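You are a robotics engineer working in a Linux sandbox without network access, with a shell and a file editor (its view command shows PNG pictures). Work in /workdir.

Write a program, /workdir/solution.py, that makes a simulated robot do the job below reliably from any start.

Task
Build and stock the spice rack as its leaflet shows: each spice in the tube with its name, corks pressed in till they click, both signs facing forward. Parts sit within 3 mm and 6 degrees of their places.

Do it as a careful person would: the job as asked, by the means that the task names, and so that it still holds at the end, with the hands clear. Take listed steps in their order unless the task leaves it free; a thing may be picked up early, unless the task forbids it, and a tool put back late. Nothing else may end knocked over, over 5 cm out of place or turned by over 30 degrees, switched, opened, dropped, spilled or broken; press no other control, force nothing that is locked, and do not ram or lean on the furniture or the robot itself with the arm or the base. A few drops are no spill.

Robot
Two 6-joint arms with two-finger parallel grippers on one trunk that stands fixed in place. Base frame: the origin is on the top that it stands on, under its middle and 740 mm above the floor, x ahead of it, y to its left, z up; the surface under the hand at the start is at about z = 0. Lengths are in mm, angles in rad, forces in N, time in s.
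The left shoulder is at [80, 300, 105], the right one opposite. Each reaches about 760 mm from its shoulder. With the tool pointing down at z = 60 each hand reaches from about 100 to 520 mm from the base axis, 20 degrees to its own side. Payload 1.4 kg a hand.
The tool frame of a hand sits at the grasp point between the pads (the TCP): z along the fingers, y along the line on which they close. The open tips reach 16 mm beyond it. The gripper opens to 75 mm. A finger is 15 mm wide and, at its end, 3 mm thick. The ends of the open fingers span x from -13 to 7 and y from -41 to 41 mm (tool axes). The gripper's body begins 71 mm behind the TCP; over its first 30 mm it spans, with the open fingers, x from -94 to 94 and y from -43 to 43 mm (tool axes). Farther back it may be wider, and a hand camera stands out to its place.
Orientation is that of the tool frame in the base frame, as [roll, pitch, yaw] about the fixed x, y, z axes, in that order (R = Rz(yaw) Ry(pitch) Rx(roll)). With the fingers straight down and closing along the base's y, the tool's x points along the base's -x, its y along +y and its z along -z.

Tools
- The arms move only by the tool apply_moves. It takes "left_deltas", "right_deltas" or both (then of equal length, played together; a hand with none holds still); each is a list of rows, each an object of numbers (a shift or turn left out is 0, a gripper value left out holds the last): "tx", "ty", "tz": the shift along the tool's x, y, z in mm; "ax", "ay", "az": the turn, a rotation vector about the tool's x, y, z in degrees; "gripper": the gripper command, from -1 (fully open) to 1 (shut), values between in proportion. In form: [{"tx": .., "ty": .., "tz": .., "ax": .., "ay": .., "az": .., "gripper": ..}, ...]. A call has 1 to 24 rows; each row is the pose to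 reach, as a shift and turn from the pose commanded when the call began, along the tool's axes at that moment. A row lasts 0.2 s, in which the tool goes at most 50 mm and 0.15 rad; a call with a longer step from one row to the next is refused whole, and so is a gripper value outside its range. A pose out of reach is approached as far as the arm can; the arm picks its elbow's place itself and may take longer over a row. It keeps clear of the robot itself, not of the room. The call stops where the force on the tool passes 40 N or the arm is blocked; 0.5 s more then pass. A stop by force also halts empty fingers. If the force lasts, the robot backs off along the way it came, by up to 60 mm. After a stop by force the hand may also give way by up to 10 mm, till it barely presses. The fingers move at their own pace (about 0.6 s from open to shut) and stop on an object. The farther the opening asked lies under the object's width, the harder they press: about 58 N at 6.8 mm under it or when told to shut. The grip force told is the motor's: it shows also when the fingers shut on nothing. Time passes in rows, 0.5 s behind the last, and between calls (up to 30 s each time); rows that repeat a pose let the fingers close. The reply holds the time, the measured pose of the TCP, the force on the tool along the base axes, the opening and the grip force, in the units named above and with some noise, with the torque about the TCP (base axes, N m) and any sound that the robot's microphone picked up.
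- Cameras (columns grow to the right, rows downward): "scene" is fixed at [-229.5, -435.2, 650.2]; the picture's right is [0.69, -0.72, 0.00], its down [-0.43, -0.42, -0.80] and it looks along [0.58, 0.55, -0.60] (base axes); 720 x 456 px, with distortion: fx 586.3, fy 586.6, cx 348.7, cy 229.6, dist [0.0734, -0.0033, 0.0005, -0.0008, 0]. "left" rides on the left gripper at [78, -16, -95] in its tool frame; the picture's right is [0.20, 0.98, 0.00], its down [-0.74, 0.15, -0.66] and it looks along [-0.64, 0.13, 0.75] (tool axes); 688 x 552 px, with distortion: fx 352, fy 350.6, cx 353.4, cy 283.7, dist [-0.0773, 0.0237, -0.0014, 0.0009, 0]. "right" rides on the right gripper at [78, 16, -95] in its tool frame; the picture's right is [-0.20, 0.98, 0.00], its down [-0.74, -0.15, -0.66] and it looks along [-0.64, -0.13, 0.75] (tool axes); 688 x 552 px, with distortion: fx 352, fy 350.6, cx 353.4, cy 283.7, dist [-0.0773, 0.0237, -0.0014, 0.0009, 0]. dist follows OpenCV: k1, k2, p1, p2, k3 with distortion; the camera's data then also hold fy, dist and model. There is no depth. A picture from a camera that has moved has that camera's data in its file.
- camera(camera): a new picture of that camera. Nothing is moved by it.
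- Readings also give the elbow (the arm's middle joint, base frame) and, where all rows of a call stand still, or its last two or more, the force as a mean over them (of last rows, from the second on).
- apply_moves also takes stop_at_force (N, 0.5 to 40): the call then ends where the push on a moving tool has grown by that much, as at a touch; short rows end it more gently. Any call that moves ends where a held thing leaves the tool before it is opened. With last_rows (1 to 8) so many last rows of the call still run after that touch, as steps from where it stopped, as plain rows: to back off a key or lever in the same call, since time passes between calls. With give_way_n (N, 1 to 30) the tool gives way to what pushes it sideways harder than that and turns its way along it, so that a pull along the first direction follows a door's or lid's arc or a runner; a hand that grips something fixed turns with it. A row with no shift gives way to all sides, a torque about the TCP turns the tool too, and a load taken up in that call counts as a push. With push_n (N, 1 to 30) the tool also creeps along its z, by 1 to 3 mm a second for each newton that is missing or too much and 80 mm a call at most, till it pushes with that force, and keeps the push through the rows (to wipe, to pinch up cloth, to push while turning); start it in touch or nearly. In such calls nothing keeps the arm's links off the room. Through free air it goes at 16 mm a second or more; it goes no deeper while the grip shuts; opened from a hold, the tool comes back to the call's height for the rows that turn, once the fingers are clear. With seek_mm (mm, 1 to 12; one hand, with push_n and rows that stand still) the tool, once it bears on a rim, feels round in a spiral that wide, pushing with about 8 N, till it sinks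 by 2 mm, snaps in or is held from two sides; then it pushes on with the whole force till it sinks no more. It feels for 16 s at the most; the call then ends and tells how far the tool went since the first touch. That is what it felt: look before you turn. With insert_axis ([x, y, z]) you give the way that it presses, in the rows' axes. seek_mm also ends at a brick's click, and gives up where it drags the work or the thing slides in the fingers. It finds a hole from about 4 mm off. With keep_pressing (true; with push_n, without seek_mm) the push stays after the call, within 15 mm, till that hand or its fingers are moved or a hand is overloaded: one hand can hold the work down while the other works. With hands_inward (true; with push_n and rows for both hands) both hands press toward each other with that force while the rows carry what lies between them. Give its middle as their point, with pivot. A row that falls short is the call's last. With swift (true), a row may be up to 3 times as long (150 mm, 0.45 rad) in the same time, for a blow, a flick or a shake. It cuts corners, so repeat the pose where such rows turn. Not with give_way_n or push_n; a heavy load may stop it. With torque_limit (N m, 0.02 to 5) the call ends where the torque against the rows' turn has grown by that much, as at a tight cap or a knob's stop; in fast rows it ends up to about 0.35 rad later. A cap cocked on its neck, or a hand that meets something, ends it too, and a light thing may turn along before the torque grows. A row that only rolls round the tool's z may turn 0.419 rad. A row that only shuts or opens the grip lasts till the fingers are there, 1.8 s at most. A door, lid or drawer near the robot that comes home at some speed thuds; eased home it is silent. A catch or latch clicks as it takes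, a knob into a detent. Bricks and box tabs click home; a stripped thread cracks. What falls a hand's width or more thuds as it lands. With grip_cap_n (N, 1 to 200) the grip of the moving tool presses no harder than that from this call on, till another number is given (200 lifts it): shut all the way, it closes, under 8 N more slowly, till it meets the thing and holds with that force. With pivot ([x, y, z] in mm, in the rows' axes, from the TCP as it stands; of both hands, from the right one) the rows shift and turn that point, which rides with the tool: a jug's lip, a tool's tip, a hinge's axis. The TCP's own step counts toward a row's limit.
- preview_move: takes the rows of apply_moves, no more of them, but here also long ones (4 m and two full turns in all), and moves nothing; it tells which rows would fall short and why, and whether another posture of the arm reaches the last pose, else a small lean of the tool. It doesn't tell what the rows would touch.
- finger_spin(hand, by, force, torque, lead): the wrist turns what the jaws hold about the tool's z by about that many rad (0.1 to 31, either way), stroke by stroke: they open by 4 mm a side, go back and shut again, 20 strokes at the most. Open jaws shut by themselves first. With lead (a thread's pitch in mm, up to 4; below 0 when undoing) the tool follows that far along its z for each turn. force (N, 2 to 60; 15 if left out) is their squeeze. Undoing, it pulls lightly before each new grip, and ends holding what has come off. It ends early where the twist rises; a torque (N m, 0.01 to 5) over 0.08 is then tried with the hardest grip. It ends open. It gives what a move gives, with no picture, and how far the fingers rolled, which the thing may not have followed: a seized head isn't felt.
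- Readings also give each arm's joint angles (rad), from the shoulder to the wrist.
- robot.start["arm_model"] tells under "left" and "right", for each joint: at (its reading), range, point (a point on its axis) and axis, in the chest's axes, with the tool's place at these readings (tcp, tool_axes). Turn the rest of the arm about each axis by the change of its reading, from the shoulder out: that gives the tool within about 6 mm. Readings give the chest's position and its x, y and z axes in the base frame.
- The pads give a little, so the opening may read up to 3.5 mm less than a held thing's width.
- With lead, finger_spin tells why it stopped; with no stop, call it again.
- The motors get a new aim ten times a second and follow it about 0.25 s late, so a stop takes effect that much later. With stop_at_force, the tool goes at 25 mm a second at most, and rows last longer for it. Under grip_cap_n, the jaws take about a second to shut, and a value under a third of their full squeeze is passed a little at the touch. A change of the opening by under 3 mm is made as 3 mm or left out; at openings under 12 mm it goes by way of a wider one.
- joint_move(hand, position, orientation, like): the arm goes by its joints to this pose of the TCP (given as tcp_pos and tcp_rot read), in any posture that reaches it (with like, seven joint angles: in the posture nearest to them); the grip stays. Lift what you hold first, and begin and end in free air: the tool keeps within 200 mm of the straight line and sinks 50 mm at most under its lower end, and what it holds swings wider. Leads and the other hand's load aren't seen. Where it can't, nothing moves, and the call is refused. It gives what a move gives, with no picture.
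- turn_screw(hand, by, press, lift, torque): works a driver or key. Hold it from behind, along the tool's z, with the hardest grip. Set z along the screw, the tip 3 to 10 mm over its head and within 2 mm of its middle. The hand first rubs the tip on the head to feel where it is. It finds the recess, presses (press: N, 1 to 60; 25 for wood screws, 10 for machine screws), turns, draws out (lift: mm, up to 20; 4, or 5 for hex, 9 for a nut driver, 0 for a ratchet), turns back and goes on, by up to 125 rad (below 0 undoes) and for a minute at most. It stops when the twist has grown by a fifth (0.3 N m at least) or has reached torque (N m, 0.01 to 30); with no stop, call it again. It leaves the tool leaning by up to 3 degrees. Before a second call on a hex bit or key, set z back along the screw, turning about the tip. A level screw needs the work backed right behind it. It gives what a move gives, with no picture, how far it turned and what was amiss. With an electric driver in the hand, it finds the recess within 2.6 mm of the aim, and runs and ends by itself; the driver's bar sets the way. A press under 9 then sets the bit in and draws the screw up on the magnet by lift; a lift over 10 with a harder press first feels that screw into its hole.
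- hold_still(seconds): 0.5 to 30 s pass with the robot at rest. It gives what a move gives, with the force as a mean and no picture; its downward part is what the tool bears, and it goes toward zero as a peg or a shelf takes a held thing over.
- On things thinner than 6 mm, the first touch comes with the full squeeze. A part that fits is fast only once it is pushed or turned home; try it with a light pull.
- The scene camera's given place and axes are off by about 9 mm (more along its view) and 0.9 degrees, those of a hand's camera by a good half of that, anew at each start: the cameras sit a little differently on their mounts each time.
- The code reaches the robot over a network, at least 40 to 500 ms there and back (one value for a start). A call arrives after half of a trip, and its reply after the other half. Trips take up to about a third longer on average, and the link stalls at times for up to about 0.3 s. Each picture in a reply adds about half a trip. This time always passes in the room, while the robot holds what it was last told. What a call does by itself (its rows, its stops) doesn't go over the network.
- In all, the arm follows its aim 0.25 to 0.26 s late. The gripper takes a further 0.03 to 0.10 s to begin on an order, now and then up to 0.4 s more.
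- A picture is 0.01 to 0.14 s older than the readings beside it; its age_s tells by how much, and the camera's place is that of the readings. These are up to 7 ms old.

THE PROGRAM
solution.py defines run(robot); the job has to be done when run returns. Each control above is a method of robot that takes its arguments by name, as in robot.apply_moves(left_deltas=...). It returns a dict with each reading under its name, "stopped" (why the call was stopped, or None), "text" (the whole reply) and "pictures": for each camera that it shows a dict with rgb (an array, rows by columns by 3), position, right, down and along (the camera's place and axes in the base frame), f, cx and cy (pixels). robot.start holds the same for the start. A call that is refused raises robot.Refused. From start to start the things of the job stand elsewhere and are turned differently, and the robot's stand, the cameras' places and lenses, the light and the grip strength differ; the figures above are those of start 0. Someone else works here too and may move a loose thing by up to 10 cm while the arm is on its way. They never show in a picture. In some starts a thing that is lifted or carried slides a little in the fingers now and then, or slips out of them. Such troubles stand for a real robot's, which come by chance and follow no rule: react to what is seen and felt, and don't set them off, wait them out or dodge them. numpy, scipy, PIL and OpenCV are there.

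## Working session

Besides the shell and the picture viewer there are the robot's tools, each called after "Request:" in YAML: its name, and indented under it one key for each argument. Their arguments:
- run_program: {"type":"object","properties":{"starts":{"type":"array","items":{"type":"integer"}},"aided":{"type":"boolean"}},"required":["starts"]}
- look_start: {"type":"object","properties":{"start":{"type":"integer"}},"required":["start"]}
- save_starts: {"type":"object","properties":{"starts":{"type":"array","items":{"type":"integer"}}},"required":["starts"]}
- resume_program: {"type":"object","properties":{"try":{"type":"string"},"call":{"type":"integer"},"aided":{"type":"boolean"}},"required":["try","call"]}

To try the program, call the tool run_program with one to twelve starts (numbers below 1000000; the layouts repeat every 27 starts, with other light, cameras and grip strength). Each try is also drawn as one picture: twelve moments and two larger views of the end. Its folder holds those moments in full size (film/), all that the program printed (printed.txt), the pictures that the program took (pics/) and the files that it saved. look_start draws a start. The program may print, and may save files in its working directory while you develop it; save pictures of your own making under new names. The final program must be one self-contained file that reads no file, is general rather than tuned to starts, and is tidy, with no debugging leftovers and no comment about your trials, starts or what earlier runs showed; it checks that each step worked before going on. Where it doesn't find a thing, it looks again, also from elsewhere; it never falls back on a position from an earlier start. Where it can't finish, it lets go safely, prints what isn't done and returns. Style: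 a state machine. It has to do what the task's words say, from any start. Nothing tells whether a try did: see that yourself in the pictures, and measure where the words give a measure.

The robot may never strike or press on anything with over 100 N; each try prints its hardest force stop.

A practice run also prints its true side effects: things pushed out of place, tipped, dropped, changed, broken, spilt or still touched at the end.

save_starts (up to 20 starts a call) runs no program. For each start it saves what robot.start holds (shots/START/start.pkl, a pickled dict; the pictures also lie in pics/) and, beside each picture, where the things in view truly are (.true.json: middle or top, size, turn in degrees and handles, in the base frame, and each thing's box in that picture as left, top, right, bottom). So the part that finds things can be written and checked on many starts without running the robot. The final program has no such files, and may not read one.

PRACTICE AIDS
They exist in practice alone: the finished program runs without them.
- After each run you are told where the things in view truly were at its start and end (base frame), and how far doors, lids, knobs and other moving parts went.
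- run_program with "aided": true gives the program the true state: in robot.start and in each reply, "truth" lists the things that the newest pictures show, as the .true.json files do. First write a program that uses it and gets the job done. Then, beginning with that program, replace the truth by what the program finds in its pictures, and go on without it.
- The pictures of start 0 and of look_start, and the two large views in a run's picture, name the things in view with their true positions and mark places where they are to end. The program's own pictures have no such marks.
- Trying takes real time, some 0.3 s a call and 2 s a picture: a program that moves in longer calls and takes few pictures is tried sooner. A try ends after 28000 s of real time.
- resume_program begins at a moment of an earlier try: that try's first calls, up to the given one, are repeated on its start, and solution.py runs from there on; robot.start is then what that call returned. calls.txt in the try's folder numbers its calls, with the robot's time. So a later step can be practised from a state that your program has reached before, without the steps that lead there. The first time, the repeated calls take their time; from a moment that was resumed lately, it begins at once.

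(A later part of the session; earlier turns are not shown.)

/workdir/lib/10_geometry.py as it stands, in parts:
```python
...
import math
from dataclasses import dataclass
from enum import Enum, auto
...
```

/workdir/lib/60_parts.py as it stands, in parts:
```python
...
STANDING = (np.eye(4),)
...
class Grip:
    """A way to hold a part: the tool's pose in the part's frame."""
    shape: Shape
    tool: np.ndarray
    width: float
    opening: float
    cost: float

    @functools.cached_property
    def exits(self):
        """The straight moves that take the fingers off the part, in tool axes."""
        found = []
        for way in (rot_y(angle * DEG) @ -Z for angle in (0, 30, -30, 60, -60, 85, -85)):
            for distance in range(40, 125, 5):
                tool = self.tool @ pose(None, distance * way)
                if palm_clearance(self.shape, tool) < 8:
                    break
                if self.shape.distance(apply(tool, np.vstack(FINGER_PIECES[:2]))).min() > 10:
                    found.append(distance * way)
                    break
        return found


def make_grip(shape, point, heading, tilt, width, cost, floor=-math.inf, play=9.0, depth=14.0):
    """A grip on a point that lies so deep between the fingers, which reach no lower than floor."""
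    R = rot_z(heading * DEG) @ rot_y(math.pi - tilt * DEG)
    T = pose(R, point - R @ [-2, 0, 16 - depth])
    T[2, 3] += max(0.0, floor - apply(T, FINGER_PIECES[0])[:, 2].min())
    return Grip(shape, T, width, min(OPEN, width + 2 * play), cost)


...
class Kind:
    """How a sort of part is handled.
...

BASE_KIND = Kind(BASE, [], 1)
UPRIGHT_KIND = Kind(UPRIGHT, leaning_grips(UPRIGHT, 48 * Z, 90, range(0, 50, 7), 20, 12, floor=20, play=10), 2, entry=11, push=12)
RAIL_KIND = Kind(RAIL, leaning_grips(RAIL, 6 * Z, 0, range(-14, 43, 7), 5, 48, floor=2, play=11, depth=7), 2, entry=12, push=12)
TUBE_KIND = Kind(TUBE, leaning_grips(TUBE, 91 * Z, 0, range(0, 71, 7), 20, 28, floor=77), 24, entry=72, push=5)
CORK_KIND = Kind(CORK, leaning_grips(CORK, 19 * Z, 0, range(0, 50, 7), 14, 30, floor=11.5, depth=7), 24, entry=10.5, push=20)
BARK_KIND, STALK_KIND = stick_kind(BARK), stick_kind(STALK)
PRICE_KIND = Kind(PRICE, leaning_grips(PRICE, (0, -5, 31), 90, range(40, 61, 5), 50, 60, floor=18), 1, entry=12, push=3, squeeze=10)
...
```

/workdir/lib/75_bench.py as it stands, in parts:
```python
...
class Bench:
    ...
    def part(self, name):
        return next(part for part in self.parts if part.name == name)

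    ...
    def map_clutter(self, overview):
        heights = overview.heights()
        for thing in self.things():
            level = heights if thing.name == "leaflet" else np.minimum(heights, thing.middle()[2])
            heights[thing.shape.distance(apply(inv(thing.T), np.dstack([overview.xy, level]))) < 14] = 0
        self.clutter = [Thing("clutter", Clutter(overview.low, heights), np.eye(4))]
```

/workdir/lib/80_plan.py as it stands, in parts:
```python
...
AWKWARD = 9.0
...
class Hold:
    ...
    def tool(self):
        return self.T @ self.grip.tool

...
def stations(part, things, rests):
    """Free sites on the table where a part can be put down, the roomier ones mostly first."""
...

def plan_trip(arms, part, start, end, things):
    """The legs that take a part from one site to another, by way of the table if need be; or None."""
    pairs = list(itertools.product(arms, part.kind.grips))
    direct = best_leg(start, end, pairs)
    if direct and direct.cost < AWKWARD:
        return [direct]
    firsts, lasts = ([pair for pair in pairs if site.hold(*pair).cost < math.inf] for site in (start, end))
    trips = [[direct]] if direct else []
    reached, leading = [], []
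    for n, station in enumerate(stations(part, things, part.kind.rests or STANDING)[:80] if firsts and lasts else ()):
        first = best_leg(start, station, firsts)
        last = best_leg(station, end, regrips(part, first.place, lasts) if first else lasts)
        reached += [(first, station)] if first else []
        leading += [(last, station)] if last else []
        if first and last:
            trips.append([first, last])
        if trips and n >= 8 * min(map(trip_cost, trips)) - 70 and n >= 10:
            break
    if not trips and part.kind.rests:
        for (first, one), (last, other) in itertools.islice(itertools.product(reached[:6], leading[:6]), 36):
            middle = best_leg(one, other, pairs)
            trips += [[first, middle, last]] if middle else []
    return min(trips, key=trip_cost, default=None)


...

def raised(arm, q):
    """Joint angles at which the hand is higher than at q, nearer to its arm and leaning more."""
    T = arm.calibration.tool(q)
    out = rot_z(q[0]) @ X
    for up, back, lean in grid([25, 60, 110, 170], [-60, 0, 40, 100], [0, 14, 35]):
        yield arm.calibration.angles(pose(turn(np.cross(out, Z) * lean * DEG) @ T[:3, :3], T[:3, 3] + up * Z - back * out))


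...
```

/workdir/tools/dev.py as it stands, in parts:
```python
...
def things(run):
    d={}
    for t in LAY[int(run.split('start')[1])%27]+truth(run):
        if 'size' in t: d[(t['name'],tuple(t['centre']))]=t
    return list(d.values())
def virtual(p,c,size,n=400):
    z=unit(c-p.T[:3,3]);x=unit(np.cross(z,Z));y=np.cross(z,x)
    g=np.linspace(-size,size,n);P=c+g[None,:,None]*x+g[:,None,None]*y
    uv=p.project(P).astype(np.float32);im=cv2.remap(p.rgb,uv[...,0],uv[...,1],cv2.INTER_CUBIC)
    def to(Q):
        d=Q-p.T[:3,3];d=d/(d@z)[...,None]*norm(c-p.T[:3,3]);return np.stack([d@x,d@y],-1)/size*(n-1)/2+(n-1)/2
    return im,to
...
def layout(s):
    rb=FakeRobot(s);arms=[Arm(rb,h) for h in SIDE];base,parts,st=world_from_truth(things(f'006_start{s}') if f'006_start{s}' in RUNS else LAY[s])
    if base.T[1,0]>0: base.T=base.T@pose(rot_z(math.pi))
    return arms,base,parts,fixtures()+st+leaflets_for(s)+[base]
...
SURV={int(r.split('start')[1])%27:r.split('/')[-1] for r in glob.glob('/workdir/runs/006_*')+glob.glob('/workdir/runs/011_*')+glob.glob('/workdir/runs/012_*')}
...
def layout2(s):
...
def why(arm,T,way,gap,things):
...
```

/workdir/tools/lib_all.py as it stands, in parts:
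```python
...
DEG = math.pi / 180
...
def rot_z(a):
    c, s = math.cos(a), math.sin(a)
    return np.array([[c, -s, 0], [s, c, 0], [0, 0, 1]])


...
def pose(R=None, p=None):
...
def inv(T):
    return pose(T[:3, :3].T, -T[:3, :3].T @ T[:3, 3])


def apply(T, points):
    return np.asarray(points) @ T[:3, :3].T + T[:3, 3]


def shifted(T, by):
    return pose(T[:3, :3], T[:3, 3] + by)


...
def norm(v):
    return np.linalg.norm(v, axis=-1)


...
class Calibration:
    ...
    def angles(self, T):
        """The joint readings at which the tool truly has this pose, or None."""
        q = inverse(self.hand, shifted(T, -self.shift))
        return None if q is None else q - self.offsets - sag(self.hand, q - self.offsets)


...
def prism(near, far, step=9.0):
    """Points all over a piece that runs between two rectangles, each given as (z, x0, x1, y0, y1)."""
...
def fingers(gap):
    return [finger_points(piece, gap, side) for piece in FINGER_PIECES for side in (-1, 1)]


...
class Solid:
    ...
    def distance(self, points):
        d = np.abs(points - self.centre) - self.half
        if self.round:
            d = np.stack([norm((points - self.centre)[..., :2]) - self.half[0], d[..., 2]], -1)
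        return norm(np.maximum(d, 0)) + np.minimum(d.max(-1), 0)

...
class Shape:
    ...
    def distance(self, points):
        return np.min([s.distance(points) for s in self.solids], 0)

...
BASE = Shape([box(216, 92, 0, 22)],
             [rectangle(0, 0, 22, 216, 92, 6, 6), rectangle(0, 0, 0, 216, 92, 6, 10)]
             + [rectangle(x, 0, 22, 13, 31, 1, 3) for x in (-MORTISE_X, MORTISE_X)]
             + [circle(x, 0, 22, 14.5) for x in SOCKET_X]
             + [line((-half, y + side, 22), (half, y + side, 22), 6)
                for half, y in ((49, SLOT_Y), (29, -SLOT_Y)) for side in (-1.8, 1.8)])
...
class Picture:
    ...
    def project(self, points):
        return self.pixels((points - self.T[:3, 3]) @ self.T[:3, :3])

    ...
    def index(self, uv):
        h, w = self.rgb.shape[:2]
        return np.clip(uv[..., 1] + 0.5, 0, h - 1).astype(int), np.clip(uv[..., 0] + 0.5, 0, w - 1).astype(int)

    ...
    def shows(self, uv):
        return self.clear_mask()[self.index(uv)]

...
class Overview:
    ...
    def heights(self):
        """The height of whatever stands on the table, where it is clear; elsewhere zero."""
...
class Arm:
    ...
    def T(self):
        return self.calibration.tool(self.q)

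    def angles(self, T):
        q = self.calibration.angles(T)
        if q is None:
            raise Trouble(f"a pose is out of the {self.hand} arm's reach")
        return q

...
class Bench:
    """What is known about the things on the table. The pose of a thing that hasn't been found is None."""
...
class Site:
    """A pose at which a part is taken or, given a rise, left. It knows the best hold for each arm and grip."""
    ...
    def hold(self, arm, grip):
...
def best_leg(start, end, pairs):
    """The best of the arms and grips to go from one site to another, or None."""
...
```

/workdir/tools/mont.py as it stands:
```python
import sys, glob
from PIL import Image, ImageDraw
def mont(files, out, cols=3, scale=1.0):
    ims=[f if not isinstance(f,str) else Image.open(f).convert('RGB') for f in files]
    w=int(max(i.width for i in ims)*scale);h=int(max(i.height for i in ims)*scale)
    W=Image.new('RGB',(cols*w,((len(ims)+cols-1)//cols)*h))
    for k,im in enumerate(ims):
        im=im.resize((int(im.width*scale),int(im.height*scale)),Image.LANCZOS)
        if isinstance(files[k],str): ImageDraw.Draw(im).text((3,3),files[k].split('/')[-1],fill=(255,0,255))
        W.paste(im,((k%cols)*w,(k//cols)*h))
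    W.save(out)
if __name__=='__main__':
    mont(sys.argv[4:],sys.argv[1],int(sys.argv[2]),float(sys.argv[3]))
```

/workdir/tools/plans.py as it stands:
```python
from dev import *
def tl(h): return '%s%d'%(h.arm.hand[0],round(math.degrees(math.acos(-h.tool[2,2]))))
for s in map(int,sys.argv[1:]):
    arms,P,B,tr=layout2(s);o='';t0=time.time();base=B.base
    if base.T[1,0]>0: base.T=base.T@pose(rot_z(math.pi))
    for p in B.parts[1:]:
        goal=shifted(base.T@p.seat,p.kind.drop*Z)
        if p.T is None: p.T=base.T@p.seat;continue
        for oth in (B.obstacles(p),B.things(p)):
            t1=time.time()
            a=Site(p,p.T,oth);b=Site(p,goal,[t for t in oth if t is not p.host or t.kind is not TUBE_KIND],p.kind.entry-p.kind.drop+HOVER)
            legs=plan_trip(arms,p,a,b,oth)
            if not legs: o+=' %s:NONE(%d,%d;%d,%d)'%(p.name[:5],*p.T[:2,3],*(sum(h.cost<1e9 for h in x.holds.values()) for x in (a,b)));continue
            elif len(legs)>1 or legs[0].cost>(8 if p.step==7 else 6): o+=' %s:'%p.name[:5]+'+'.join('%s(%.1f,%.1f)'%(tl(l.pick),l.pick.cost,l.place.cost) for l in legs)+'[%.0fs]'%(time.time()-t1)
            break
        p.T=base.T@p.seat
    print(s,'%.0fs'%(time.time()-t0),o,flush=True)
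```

View /workdir/view/a.png

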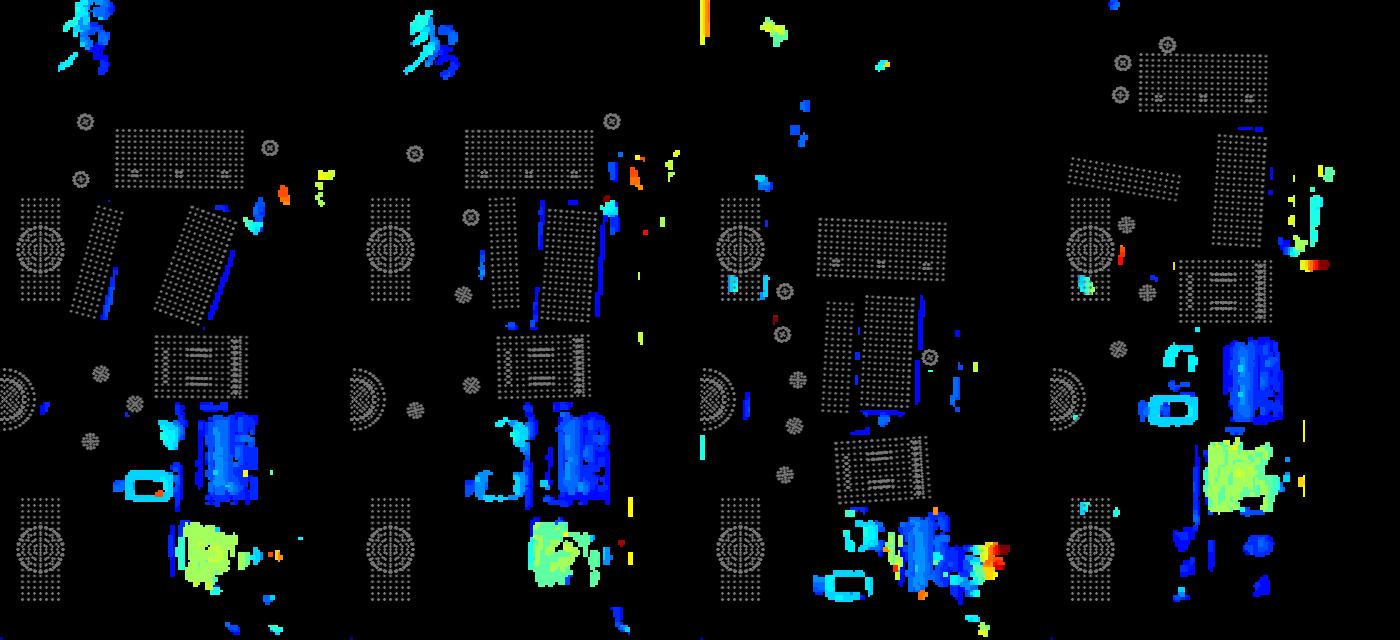

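```bash
cd /workdir; cat > tools/hdr.py <<'E'
from dev import *
for s in map(int,sys.argv[1:]):
    if s in SURV: arms,P,B,tr=layout2(s)
    else:
        arms,base,parts,fixed=layout(s);B=Bench();B.scenery=fixed[:-1]
        for p,q in zip(B.parts,[base]+parts): p.T=q.T
    base=B.base;B0=base.T;p=B.parts[-1];o='%d yaw%d'%(s,np.degrees(math.atan2(B0[1,0],B0[0,0])))
    for dx in (0,-30):
      o+='\n%d   dx%d'%(s,dx)
      for dy in (-24,-16,-8,0,8,16,24,32):
        base.T=shifted(B0@pose(rot_z(dy*DEG)),dx*X)
        for q in B.parts[1:-1]: q.T=base.T@q.seat
        oth=B.things(p);a=Site(p,p.T,oth);b=Site(p,base.T@p.seat,oth,19);pairs=list(itertools.product(arms[:1],p.kind.grips))
        l=best_leg(a,b,pairs);m=min(b.hold(*x).cost+x[1].cost for x in pairs)
        o+=' %4.1f/%4.1f'%(l.cost if l else 99,min(m,99))
    print(o,flush=True)
E
tools/par tools/hdr.py 3 5 6 9 11 14 16 18 20 23
```

```text
3 yaw-99
3   dx0 99.0/ 2.5 99.0/ 2.8 99.0/ 3.2 99.0/ 3.5 99.0/ 3.7 99.0/ 3.7  8.4/ 3.7  6.6/ 3.7
3   dx-30 99.0/ 2.5 99.0/ 2.8 99.0/ 3.2 99.0/ 3.3 99.0/ 3.6 99.0/ 3.6  8.5/ 3.6  6.4/ 3.6
5 yaw-91
5   dx0 99.0/ 2.7 99.0/ 2.9 99.0/ 3.2 99.0/ 3.5 99.0/ 3.6  8.2/ 3.6  6.5/ 3.6  6.0/ 3.6
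5   dx-30 99.0/ 2.7 99.0/ 2.9 99.0/ 3.2 99.0/ 3.4 99.0/ 3.5  8.1/ 3.5  6.6/ 3.5  6.3/ 3.5
6 yaw-106
6   dx0 99.0/ 2.3 99.0/ 2.4 99.0/ 2.5 99.0/ 2.8 99.0/ 3.2 99.0/ 3.7 99.0/ 3.7 99.0/ 3.8
6   dx-30 99.0/ 2.2 99.0/ 2.4 99.0/ 2.6 99.0/ 2.8 99.0/ 3.2 99.0/ 3.5 99.0/ 3.6  8.9/ 3.6
9 yaw-110
9   dx0 99.0/ 2.7 99.0/ 3.1 99.0/ 3.4 99.0/ 3.7 99.0/ 3.7  8.5/ 3.7  5.9/ 3.7  5.2/ 3.7
9   dx-30 99.0/ 2.8 99.0/ 3.2 99.0/ 3.4 99.0/ 3.6 99.0/ 3.6  7.0/ 3.6  5.6/ 3.6  5.1/ 3.5
11 yaw-94
11   dx0 99.0/ 3.4 99.0/ 4.0 99.0/99.0 99.0/99.0  9.5/ 6.6  5.3/ 3.9  4.3/ 3.3  4.0/ 2.8
11   dx-30 99.0/ 3.3 99.0/ 3.7 99.0/ 3.8  9.4/ 3.9  5.7/ 3.7  4.8/ 3.7  4.3/ 3.2  4.0/ 2.8
14 yaw-91
14   dx0 99.0/ 3.3 99.0/ 3.7 99.0/ 3.7  8.3/ 3.8  5.8/ 3.7  5.0/ 3.6  4.6/ 3.2  4.1/ 2.8
14   dx-30 99.0/ 3.3 99.0/ 3.6 99.0/ 3.6  6.5/ 3.6  5.5/ 3.6  4.9/ 3.5  4.3/ 3.2  3.9/ 2.8
16 yaw-93
16   dx0 99.0/ 2.4 99.0/ 2.6 99.0/ 2.8 99.0/ 3.3 99.0/ 3.7 99.0/ 3.7  6.9/ 3.8  6.7/ 3.7
16   dx-30 99.0/ 2.4 99.0/ 2.6 99.0/ 2.8 99.0/ 3.2 99.0/ 3.5  6.7/ 3.6  6.6/ 3.6  6.5/ 3.6
18 yaw-93
18   dx0 99.0/ 2.7 99.0/ 3.0 99.0/ 3.4 99.0/ 3.8 99.0/ 4.0 99.0/ 4.1  8.5/ 3.9  7.5/ 3.7
18   dx-30 99.0/ 2.7 99.0/ 3.1 99.0/ 3.4 99.0/ 3.7 99.0/ 3.7 99.0/ 3.7  8.3/ 3.7  7.6/ 3.6
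20 yaw-86
20   dx0 99.0/ 3.7 99.0/ 3.7 99.0/ 3.8  6.8/ 3.7  5.9/ 3.7  5.1/ 3.3  5.0/ 2.9  4.5/ 2.6
20   dx-30 99.0/ 3.6 99.0/ 3.6  8.5/ 3.6  6.2/ 3.6  5.7/ 3.6  5.1/ 3.3  5.0/ 3.0  4.6/ 2.7
23 yaw-93
23   dx0 99.0/ 2.6 99.0/ 2.9 99.0/ 3.3 99.0/ 3.8 99.0/ 3.9 99.0/ 4.1 99.0/ 3.9 99.0/ 3.8
23   dx-30 99.0/ 2.6 99.0/ 2.9 99.0/ 3.3 99.0/ 3.6 99.0/ 3.6 99.0/ 3.7 99.0/ 3.6 99.0/ 3.6
```

```bash
cd /workdir; python - <<'E'
p='/workdir/lib/80_plan.py';s=open(p).read()
i=s.index('def plan_trip(');j=s.index('def raised(')
s=s[:i]+'''def grip_families(arms, kind):
    """Sets of arms and grips that can follow one another. A part that can't stand alone stays between the fingers."""
    if kind.rests:
        return [list(itertools.product(arms, kind.grips))]
    return [[(arm, grip) for grip in kind.grips if side * grip.tool[1, 1] > 0] for arm in arms for side in (-1, 1)]


def trip_cost(legs):
    return sum(leg.cost for leg in legs) + 2 * (len(legs) - 1)


def plan_trip(arms, part, start, end, things):
    """The legs that take a part from one site to another, by way of the table if need be; or None."""
    direct = best_leg(start, end, itertools.product(arms, part.kind.grips))
    if direct and direct.cost < AWKWARD:
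        return [direct]
    trips = [[direct]] if direct else []
    spots = stations(part, things, part.kind.rests or STANDING)[:90]
    for pairs in grip_families(arms, part.kind):
        firsts, lasts = ([pair for pair in pairs if site.hold(*pair).cost < math.inf] for site in (start, end))
        reached, leading = [], []
        for n, station in enumerate(spots if firsts and lasts else ()):
            first, last = best_leg(start, station, firsts), best_leg(station, end, lasts)
            reached += [(first, station)] if first else []
            leading += [(last, station)] if last else []
            trips += [[first, last]] if first and last else []
            if trips and n >= max(10, 8 * min(map(trip_cost, trips)) - 70):
                break
        for (first, one), (last, other) in itertools.product(reached[:6], leading[:6]) if not trips else ():
            middle = best_leg(one, other, pairs)
            trips += [[first, middle, last]] if middle else []
    return min(trips, key=trip_cost, default=None)


'''+s[j:]
open(p,'w').write(s)
p='/workdir/lib/75_bench.py';s=open(p).read()
s=s.replace('''            heights[thing.shape.distance(apply(inv(thing.T), np.dstack([overview.xy, level]))) < 14] = 0
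''','''            margin = 45 if thing.name == "arm foot" else 20
            heights[thing.shape.distance(apply(inv(thing.T), np.dstack([overview.xy, level]))) < margin] = 0
        patches, _ = ndimage.label(heights)
        heights[np.bincount(patches.ravel())[patches] < 45] = 0
''')
open(p,'w').write(s)
p='/workdir/lib/60_parts.py';s=open(p).read()
s=s.replace('''BASE_KIND = Kind(BASE, [], 1)
''','''def base_grips():
    """Grips on a wall between two sockets, with a finger in each."""
    return [make_grip(BASE, (x, 3 * math.copysign(1, heading), 15), heading, tilt, 33, abs(tilt) / 10, floor=12.5, play=7, depth=2)
            for x, heading, tilt in itertools.product((-26, 26), (-90, 90), (-8, 0, 8))]


BASE_KIND = Kind(BASE, base_grips(), 1)
''')
open(p,'w').write(s)
E
rm view/cl*.pkl; tools/py - <<E
from dev import *
for g in BASE_KIND.grips[:6]:
    F=apply(g.tool,prism((16,-8,5.5,0,3),(-12,-31,5.5,0,7.7),1));F=F[F[:,2]<22];print(F.min(0),F.max(0),g.exits)
for k in (UPRIGHT_KIND,RAIL_KIND,TUBE_KIND,CORK_KIND,STALK_KIND,PRICE_KIND): print([(g.tool[[0,1,2],3].round().tolist(),[e[[0,2]].round().tolist() for e in g.exits][:3]) for g in k.grips[::4]])
E
tools/par tools/plans.py 0 1 2 3 4 5 6 7 8 9 10 11 12 13 14 15 16 19 21 23
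```

```text
[-26.   -18.19  12.5 ] [-21.32   4.71  21.95] [array([  0.,   0., -40.]), array([-20.  ,   0.  , -34.64]), array([ 20.  ,   0.  , -34.64]), array([-43.3,   0. , -25. ]), array([ 34.64,   0.  , -20.  ]), array([-64.75,   0.  ,  -5.67]), array([64.75,  0.  , -5.67])]
[-26.   -15.57  13.  ] [-21.66   4.5   21.  ] [array([  0.,   0., -40.]), array([-20.  ,   0.  , -34.64]), array([ 20.  ,   0.  , -34.64]), array([-34.64,   0.  , -20.  ]), array([ 34.64,   0.  , -20.  ]), array([-64.75,   0.  ,  -5.67]), array([74.71,  0.  , -6.54])]
[-26.   -13.27  12.5 ] [-21.49   5.4   21.98] [array([  0.,   0., -40.]), array([-20.  ,   0.  , -34.64]), array([ 20.  ,   0.  , -34.64]), array([-34.64,   0.  , -20.  ]), array([ 43.3,   0. , -25. ]), array([-64.75,   0.  ,  -5.67]), array([74.71,  0.  , -6.54])]
[-30.68  -4.71  12.5 ] [-26.    18.19  21.95] [array([  0.,   0., -40.]), array([-20.  ,   0.  , -34.64]), array([ 20.  ,   0.  , -34.64]), array([-43.3,   0. , -25. ]), array([ 34.64,   0.  , -20.  ]), array([-64.75,   0.  ,  -5.67]), array([64.75,  0.  , -5.67])]
[-30.34  -4.5   13.  ] [-26.    15.57  21.  ] [array([  0.,   0., -40.]), array([-20.  ,   0.  , -34.64]), array([ 20.  ,   0.  , -34.64]), array([-34.64,   0.  , -20.  ]), array([ 34.64,   0.  , -20.  ]), array([-64.75,   0.  ,  -5.67]), array([74.71,  0.  , -6.54])]
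[-30.51  -5.4   12.5 ] [-26.    13.27  21.98] [array([  0.,   0., -40.]), array([-20.  ,   0.  , -34.64]), array([ 20.  ,   0.  , -34.64]), array([-34.64,   0.  , -20.  ]), array([ 43.3,   0. , -25. ]), array([-64.75,   0.  ,  -5.67]), array([74.71,  0.  , -6.54])]
[([-0.0, -2.0, 50.0], [[0.0, -50.0], [-27.0, -48.0], [27.0, -48.0]]), ([-0.0, -3.0, 49.0], [[0.0, -55.0], [-25.0, -43.0], [27.0, -48.0]])]
[([0.0, 0.0, 19.0], [[0.0, -40.0], [-20.0, -35.0], [20.0, -35.0]]), ([-4.0, 0.0, 19.0], [[0.0, -40.0], [-20.0, -35.0], [20.0, -35.0]]), ([-8.0, 0.0, 18.0], [[0.0, -40.0], [-20.0, -35.0], [32.0, -56.0]])]
[([-2.0, 0.0, 93.0], [[0.0, -40.0], [-22.0, -39.0], [22.0, -39.0]]), ([-3.0, 0.0, 94.0], [[0.0, -45.0], [-20.0, -35.0], [22.0, -39.0]]), ([-3.0, 0.0, 91.0], [[0.0, -45.0], [-22.0, -39.0], [20.0, -35.0]])]
[([-2.0, 0.0, 28.0], [[0.0, -40.0], [-20.0, -35.0], [20.0, -35.0]]), ([-6.0, 0.0, 28.0], [[0.0, -40.0], [-20.0, -35.0], [20.0, -35.0]])]
[([-2.0, 0.0, 80.0], [[0.0, -40.0], [-20.0, -35.0], [20.0, -35.0]]), ([-3.0, 0.0, 81.0], [[0.0, -40.0], [-20.0, -35.0], [20.0, -35.0]]), ([-3.0, 0.0, 78.0], [[0.0, -40.0], [-20.0, -35.0], [20.0, -35.0]])]
[([-0.0, -8.0, 34.0], [[0.0, -40.0], [-20.0, -35.0], [20.0, -35.0]]), ([-0.0, -8.0, 31.0], [[0.0, -40.0], [-20.0, -35.0], [20.0, -35.0]])]
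0 8s  heade:r30(3.5,4.4)[0s]
1 10s 
2 8s 
3 12s  heade:l50(2.7,0.7)+l0(1.8,3.7)[3s]
4 10s  heade:r50(2.3,2.0)[0s]
5 14s  price:l50(2.9,5.3)[0s] heade:l40(2.9,0.2)+l10(1.3,3.9)[5s]
6 12s  heade:l40(2.3,1.2)+l0(2.0,3.7)[4s]
7 8s  heade:r50(3.6,1.7)[0s]
8 10s 
9 9s  top r:l14(6.1,0.6)[0s]
10 7s 
11 8s  heade:NONE(435,67;23,0) heade:NONE(435,67;28,0)
12 11s 
13 10s 
14 10s  heade:l20(1.8,4.9)[1s]
15 12s  top r:r42(4.2,0.5)[0s]
16 13s  cork :l0(6.2,1.9)[0s] price:l50(5.0,3.4)[0s] heade:l20(3.0,0.2)+l0(1.2,3.7)[5s]
19 12s  top r:l35(6.1,0.6)[0s]
21 9s 
23 8s  heade:NONE(430,147;8,26) heade:NONE(430,147;13,26)
```

```bash
cd /workdir; python - <<'E'
p='/workdir/lib/60_parts.py';s=open(p).read()
s=s.replace('''    cost: float

    @functools.cached_property''','''    cost: float
    exit_angles: tuple = (0, 30, -30, 60, -60, 85, -85)

    @functools.cached_property''')
s=s.replace("for angle in (0, 30, -30, 60, -60, 85, -85)):","for angle in self.exit_angles):")
s=s.replace('''    return [make_grip(BASE, (x, 3 * math.copysign(1, heading), 15), heading, tilt, 33, abs(tilt) / 10, floor=12.5, play=7, depth=2)
            for x, heading, tilt in itertools.product((-26, 26), (-90, 90), (-8, 0, 8))]
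''','''    grips = (make_grip(BASE, (x, side * (tilt / 6 - 2.5), 15), 90 * side, tilt, 33, abs(tilt) / 10, floor=12.5, play=7, depth=2)
             for x, side, tilt in itertools.product((-26, 26), (-1, 1), (-8, 0, 8)))
    return [replace(grip, exit_angles=(0,)) for grip in grips]
''')
open(p,'w').write(s)
E
sed -i 's/^from dataclasses import dataclass$/from dataclasses import dataclass, replace/' lib/10_geometry.py
tools/py - <<E
from dev import *
s=23;arms,P,B,tr=layout2(s);base=B.base
for p in B.parts[1:-1]: p.T=base.T@p.seat
p=B.parts[-1];oth=B.things(p)
a=Site(p,p.T,oth);b=Site(p,base.T@p.seat,oth,19);print(a.rise)
for fam in grip_families(arms,p.kind):
    for st in (a,b): print(fam[0][0].hand,[(g.tool[[0,2],3].round().tolist(),round(math.degrees(math.atan2(g.tool[0,2],-g.tool[2,2]))),round(float(st.hold(x,g).cost),1)) for x,g in fam if st.hold(x,g).cost<99])
S=stations(p,oth,STANDING);print(len(S))
print([(g.tool[[0,2],3].round().tolist(),round(math.degrees(math.atan2(g.tool[0,2],-g.tool[2,2])))) for x,g in grip_families(arms,p.kind)[0]])
E
```

```text
44
left []
left [([2.0, 117.0], 0, 4.0), ([17.0, 117.0], 0, 3.9), ([32.0, 117.0], 0, 3.6), ([2.0, 122.0], -10, 5.0), ([32.0, 117.0], -10, 3.8), ([18.0, 121.0], -20, 4.6), ([33.0, 116.0], -20, 3.8), ([18.0, 126.0], -30, 4.1), ([33.0, 116.0], -30, 4.0), ([3.0, 135.0], -40, 4.3)]
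left []
left [([0.0, 143.0], -50, 4.8), ([-0.0, 138.0], -40, 3.4), ([15.0, 128.0], -40, 6.1), ([30.0, 113.0], -40, 7.5), ([-1.0, 138.0], -30, 3.8), ([14.0, 128.0], -30, 3.9), ([29.0, 118.0], -30, 4.6), ([-1.0, 133.0], -20, 4.1), ([14.0, 123.0], -20, 3.7), ([29.0, 118.0], -20, 4.1), ([-2.0, 122.0], -10, 4.3), ([13.0, 122.0], -10, 3.6), ([28.0, 117.0], -10, 4.0), ([-2.0, 117.0], 0, 3.8), ([13.0, 117.0], 0, 3.3), ([28.0, 117.0], 0, 3.5)]
right [([33.0, 110.0], -40, 0.7), ([3.0, 140.0], -50, 0.5), ([18.0, 120.0], -50, 0.3), ([33.0, 105.0], -50, 0.3), ([3.0, 139.0], -60, 0.3), ([18.0, 114.0], -60, 0.3), ([33.0, 94.0], -60, 0.3), ([3.0, 134.0], -70, 0.3), ([18.0, 94.0], -70, 0.3), ([33.0, 94.0], -70, 0.3), ([2.0, 113.0], -80, 0.3), ([17.0, 93.0], -80, 1.9), ([32.0, 93.0], -80, 1.9)]
right []
right []
right []
188
[([-1.0, 143.0], 60), ([-16.0, 118.0], 60), ([-31.0, 98.0], 60), ([-0.0, 143.0], 50), ([-15.0, 123.0], 50), ([-30.0, 108.0], 50), ([0.0, 138.0], 40), ([-15.0, 128.0], 40), ([-30.0, 113.0], 40), ([1.0, 138.0], 30), ([-14.0, 128.0], 30), ([-29.0, 118.0], 30), ([1.0, 133.0], 20), ([-14.0, 123.0], 20), ([-29.0, 118.0], 20), ([2.0, 122.0], 10), ([-13.0, 122.0], 10), ([-28.0, 117.0], 10), ([2.0, 117.0], 0), ([17.0, 117.0], 0), ([32.0, 117.0], 0), ([2.0, 122.0], -10), ([17.0, 122.0], -10), ([32.0, 117.0], -10), ([3.0, 131.0], -20), ([18.0, 121.0], -20), ([33.0, 116.0], -20), ([3.0, 136.0], -30), ([18.0, 126.0], -30), ([33.0, 116.0], -30), ([3.0, 135.0], -40), ([18.0, 125.0], -40), ([33.0, 110.0], -40), ([3.0, 140.0], -50), ([18.0, 120.0], -50), ([33.0, 105.0], -50), ([3.0, 139.0], -60), ([18.0, 114.0], -60), ([33.0, 94.0], -60), ([3.0, 134.0], -70), ([18.0, 94.0], -70), ([33.0, 94.0], -70), ([2.0, 113.0], -80), ([17.0, 93.0], -80), ([32.0, 93.0], -80), ([2.0, 93.0], -90), ([17.0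, 93.0], -90), ([32.0, 93.0], -90), ([17.0, 93.0], -100), ([32.0, 93.0], -100)]
```

```bash
cd /workdir; tools/py - <<E
from dev import *
for s in (23,6,3):
    arms,P,B,tr=layout2(s);base=B.base;a=arms[0]
    for p in B.parts[1:-1]: p.T=base.T@p.seat
    p=B.parts[-1];oth=B.things(p);print(s)
    for g in p.kind.grips:
        G=p.T@g.tool;ang=round(math.degrees(math.atan2(g.tool[0,2],-g.tool[2,2])))
        if ang<0: continue
        qs=[a.calibration.angles(shifted(G,h*Z)) for h in (0,41)]
        if any(q is None for q in qs) or abs(qs[0][5])>2.1 or qs[1][3]>1.65: continue
        print('  ',g.tool[[0,2],3].round(),ang,g.tool[1,1].round(),np.degrees(qs[1][3:]).round(),why(a,G,0*Z,20,oth),end=';')
    print()
E
tools/py - <<E
from dev import *
arms,P,B,tr=layout2(23);c=apply(B.card_stand.T,[0,69,30]);V=sorted([p for p in P if p.shows(p.project(c))],key=lambda p:norm(p.T[:3,3]-c))[:6]
cv2.imwrite('view/a.png',np.vstack([np.hstack([virtual(p,c,75)[0][...,::-1] for p in V[i:i+3]]) for i in (0,3)]))
E
```

```text
23
   [ -2. 122.] 10 1.0 [93. 10. 75.] arm fo:25;   [-17. 122.] 10 1.0 [93. 10. 78.] arm fo:25;   [-32. 117.] 10 1.0 [91. 10. 80.] arm fo:25;   [ -3. 131.] 20 1.0 [93. 20. 79.] arm fo:25;   [-18. 121.] 20 1.0 [91. 20. 82.] arm fo:25;   [-33. 116.] 20 1.0 [90. 20. 84.] arm fo:25;   [ -3. 136.] 30 1.0 [93. 30. 83.] arm fo:25;   [-18. 126.] 30 1.0 [91. 30. 86.] arm fo:25;   [-33. 116.] 30 1.0 [90. 30. 88.] cork o:15;   [ -3. 135.] 40 1.0 [92. 40. 88.] cork o:23;   [-18. 125.] 40 1.0 [91. 40. 91.] cork o:13;   [-33. 110.] 40 1.0 [89. 40. 93.] cork o:11;   [ -3. 140.] 50 1.0 [93. 50. 93.] cork o:12;   [-18. 120.] 50 1.0 [91. 50. 97.] cork o:11;   [-33. 105.] 50 1.0 [ 91.  50. 100.] top ra:3;   [-18. 114.] 60 1.0 [ 94.  60. 105.] top ra:-1;   [-33.  94.] 60 1.0 [ 94.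  59. 109.] top ra:-1;   [ -1. 143.] 60 -1.0 [ 91.  58. -68.] cork o:10;   [-16. 118.] 60 -1.0 [ 90.  58. -64.] top ra:-5;   [-31.  98.] 60 -1.0 [ 89.  57. -61.] top ra:-5;   [ -0. 143.] 50 -1.0 [ 89.  49. -75.] cork o:17;   [-15. 123.] 50 -1.0 [ 87.  49. -72.] cork o:1;   [-30. 108.] 50 -1.0 [ 87.  48. -69.] cork o:0;   [  0. 138.] 40 -1.0 [ 87.  40. -80.] arm fo:25;   [-15. 128.] 40 -1.0 [ 87.  40. -77.] cork o:13;   [-30. 113.] 40 -1.0 [ 86.  39. -75.] cork o:0;   [  1. 138.] 30 -1.0 [ 89.  30. -85.] arm fo:25;   [-14. 128.] 30 -1.0 [ 88.  30. -82.] cork o:25;   [-29. 118.] 30 -1.0 [ 87.  30. -80.] cork o:9;   [  1. 133.] 20 -1.0 [ 89.  20. -89.] arm fo:25;   [-14. 123.] 20 -1.0 [ 88.  20. -86.] arm fo:25;   [-29. 118.] 20 -1.0 [ 88.  20. -84.] arm fo:25;   [  2. 122.] 10 -1.0 [ 89.  10. -93.] arm fo:25;   [-13. 122.] 10 -1.0 [ 90.  10. -90.] arm fo:25;   [-28. 117.] 10 -1.0 [ 89.  10. -88.] arm fo:25;   [  2. 117.] 0 -1.0 [ 92.   0. -97.] arm fo:25;   [ 17. 117.] 0 -1.0 [ 92.   0. -99.] arm fo:25;   [ 32. 117.] 0 -1.0 [  92.    0. -101.] arm fo:25;
6
   [ -2. 122.] 10 1.0 [93. 10. 71.] arm fo:25;   [-17. 122.] 10 1.0 [93. 10. 74.] arm fo:25;   [-32. 117.] 10 1.0 [91. 10. 76.] arm fo:25;   [ -3. 131.] 20 1.0 [92. 19. 75.] arm fo:25;   [-18. 121.] 20 1.0 [89. 20. 77.] arm fo:25;   [-33. 116.] 20 1.0 [88. 20. 79.] arm fo:25;   [ -3. 136.] 30 1.0 [90. 30. 78.] arm fo:25;   [-18. 126.] 30 1.0 [88. 30. 81.] arm fo:25;   [-33. 116.] 30 1.0 [87. 30. 83.] arm fo:25;   [ -3. 135.] 40 1.0 [87. 40. 82.] arm fo:25;   [-18. 125.] 40 1.0 [86. 40. 85.] arm fo:25;   [-33. 110.] 40 1.0 [85. 40. 88.] arm fo:25;   [ -3. 140.] 50 1.0 [87. 50. 87.] arm fo:25;   [-18. 120.] 50 1.0 [85. 50. 90.] arm fo:25;   [-33. 105.] 50 1.0 [84. 50. 93.] arm fo:25;   [ -3. 139.] 60 1.0 [87. 60. 92.] arm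 fo:25;   [-18. 114.] 60 1.0 [85. 60. 97.] top ra:21;   [-33.  94.] 60 1.0 [ 85.  60. 101.] top ra:17;   [ -3. 134.] 70 1.0 [ 90.  70. 101.] arm fo:25;   [-18.  94.] 70 1.0 [ 88.  70. 107.] rack b:15;   [-33.  94.] 70 1.0 [ 94.  69. 113.] rack b:13;   [ -1. 143.] 60 -1.0 [ 82.  60. -76.] arm fo:25;   [-16. 118.] 60 -1.0 [ 81.  59. -72.] top ra:22;   [-31.  98.] 60 -1.0 [ 81.  58. -68.] top ra:15;   [ -0. 143.] 50 -1.0 [ 82.  50. -81.] arm fo:25;   [-15. 123.] 50 -1.0 [ 81.  50. -78.] arm fo:25;   [-30. 108.] 50 -1.0 [ 81.  49. -75.] top ra:22;   [  0. 138.] 40 -1.0 [ 82.  40. -86.] arm fo:25;   [-15. 128.] 40 -1.0 [ 82.  40. -83.] arm fo:25;   [-30. 113.] 40 -1.0 [ 81.  40. -80.] arm fo:25;   [  1. 138.] 30 -1.0 [ 85.  30. -89.] arm fo:25;   [-14. 128.] 30 -1.0 [ 84.  30. -87.] arm fo:25;   [-29. 118.] 30 -1.0 [ 83.  30. -84.] arm fo:25;   [  1. 133.] 20 -1.0 [ 87.  20. -93.] arm fo:25;   [-14. 123.] 20 -1.0 [ 85.  20. -91.] arm fo:25;   [-29. 118.] 20 -1.0 [ 85.  20. -88.] arm fo:25;   [  2. 122.] 10 -1.0 [ 88.  10. -97.] arm fo:25;   [-13. 122.] 10 -1.0 [ 89.  10. -95.] arm fo:25;   [-28. 117.] 10 -1.0 [ 88.  10. -92.] arm fo:25;   [  2. 117.] 0 -1.0 [  92.    0. -101.] arm fo:25;   [ 17. 117.] 0 -1.0 [  92.    0. -103.] arm fo:25;   [ 32. 117.] 0 -1.0 [  93.    0. -105.] arm fo:25;
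3
   [-17. 122.] 10 1.0 [94. 10. 71.] arm fo:25;   [-32. 117.] 10 1.0 [92. 10. 73.] arm fo:25;   [ -3. 131.] 20 1.0 [92. 19. 73.] arm fo:25;   [-18. 121.] 20 1.0 [89. 19. 75.] arm fo:25;   [-33. 116.] 20 1.0 [88. 20. 77.] arm fo:25;   [ -3. 136.] 30 1.0 [89. 29. 76.] arm fo:25;   [-18. 126.] 30 1.0 [87. 30. 78.] arm fo:25;   [-33. 116.] 30 1.0 [85. 30. 81.] arm fo:25;   [ -3. 135.] 40 1.0 [85. 40. 79.] arm fo:25;   [-18. 125.] 40 1.0 [84. 40. 82.] arm fo:25;   [-33. 110.] 40 1.0 [82. 40. 85.] cork o:18;   [ -3. 140.] 50 1.0 [84. 50. 83.] arm fo:25;   [-18. 120.] 50 1.0 [81. 50. 86.] cork o:18;   [-33. 105.] 50 1.0 [81. 50. 90.] top ra:14;   [ -3. 139.] 60 1.0 [82. 60. 87.] top ra:24;   [-18. 114.] 60 1.0 [81. 60. 92.] top ra:10;   [-33.  94.] 60 1.0 [80. 60. 96.] top ra:9;   [ -3. 134.] 70 1.0 [83. 70. 94.] top ra:13;   [-18.  94.] 70 1.0 [ 81.  70. 101.] rack b:10;   [-33.  94.] 70 1.0 [ 87.  70. 107.] rack b:10;   [ -2. 113.] 80 1.0 [ 90.  80. 110.] rack b:8;   [ -1. 143.] 60 -1.0 [ 78.  60. -80.] cork o:16;   [-16. 118.] 60 -1.0 [ 77.  60. -76.] top ra:7;   [-31.  98.] 60 -1.0 [ 77.  59. -72.] top ra:2;   [ -0. 143.] 50 -1.0 [ 79.  50. -85.] cork o:19;   [-15. 123.] 50 -1.0 [ 78.  50. -82.] cork o:16;   [-30. 108.] 50 -1.0 [ 77.  50. -78.] top ra:6;   [  0. 138.] 40 -1.0 [ 80.  40. -89.] arm fo:25;   [-15. 128.] 40 -1.0 [ 80.  40. -86.] cork o:17;   [-30. 113.] 40 -1.0 [ 79.  40. -83.] cork o:16;   [  1. 138.] 30 -1.0 [ 83.  30. -92.] arm fo:25;   [-14. 128.] 30 -1.0 [ 82.  30. -90.] cork o:24;   [-29. 118.] 30 -1.0 [ 82.  30. -87.] cork o:17;   [  1. 133.] 20 -1.0 [ 86.  20. -96.] arm fo:25;   [-14. 123.] 20 -1.0 [ 84.  20. -93.] arm fo:25;   [-29. 118.] 20 -1.0 [ 84.  20. -91.] arm fo:25;   [  2. 122.] 10 -1.0 [ 88.  10. -99.] arm fo:25;   [-13. 122.] 10 -1.0 [ 88.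  10. -97.] arm fo:25;   [-28. 117.] 10 -1.0 [ 87.  10. -95.] arm fo:25;   [  2. 117.] 0 -1.0 [  93.    0. -103.] arm fo:25;   [ 17. 117.] 0 -1.0 [  93.    0. -105.] arm fo:25;   [ 32. 117.] 0 -1.0 [  94.    0. -107.] arm fo:25;
```

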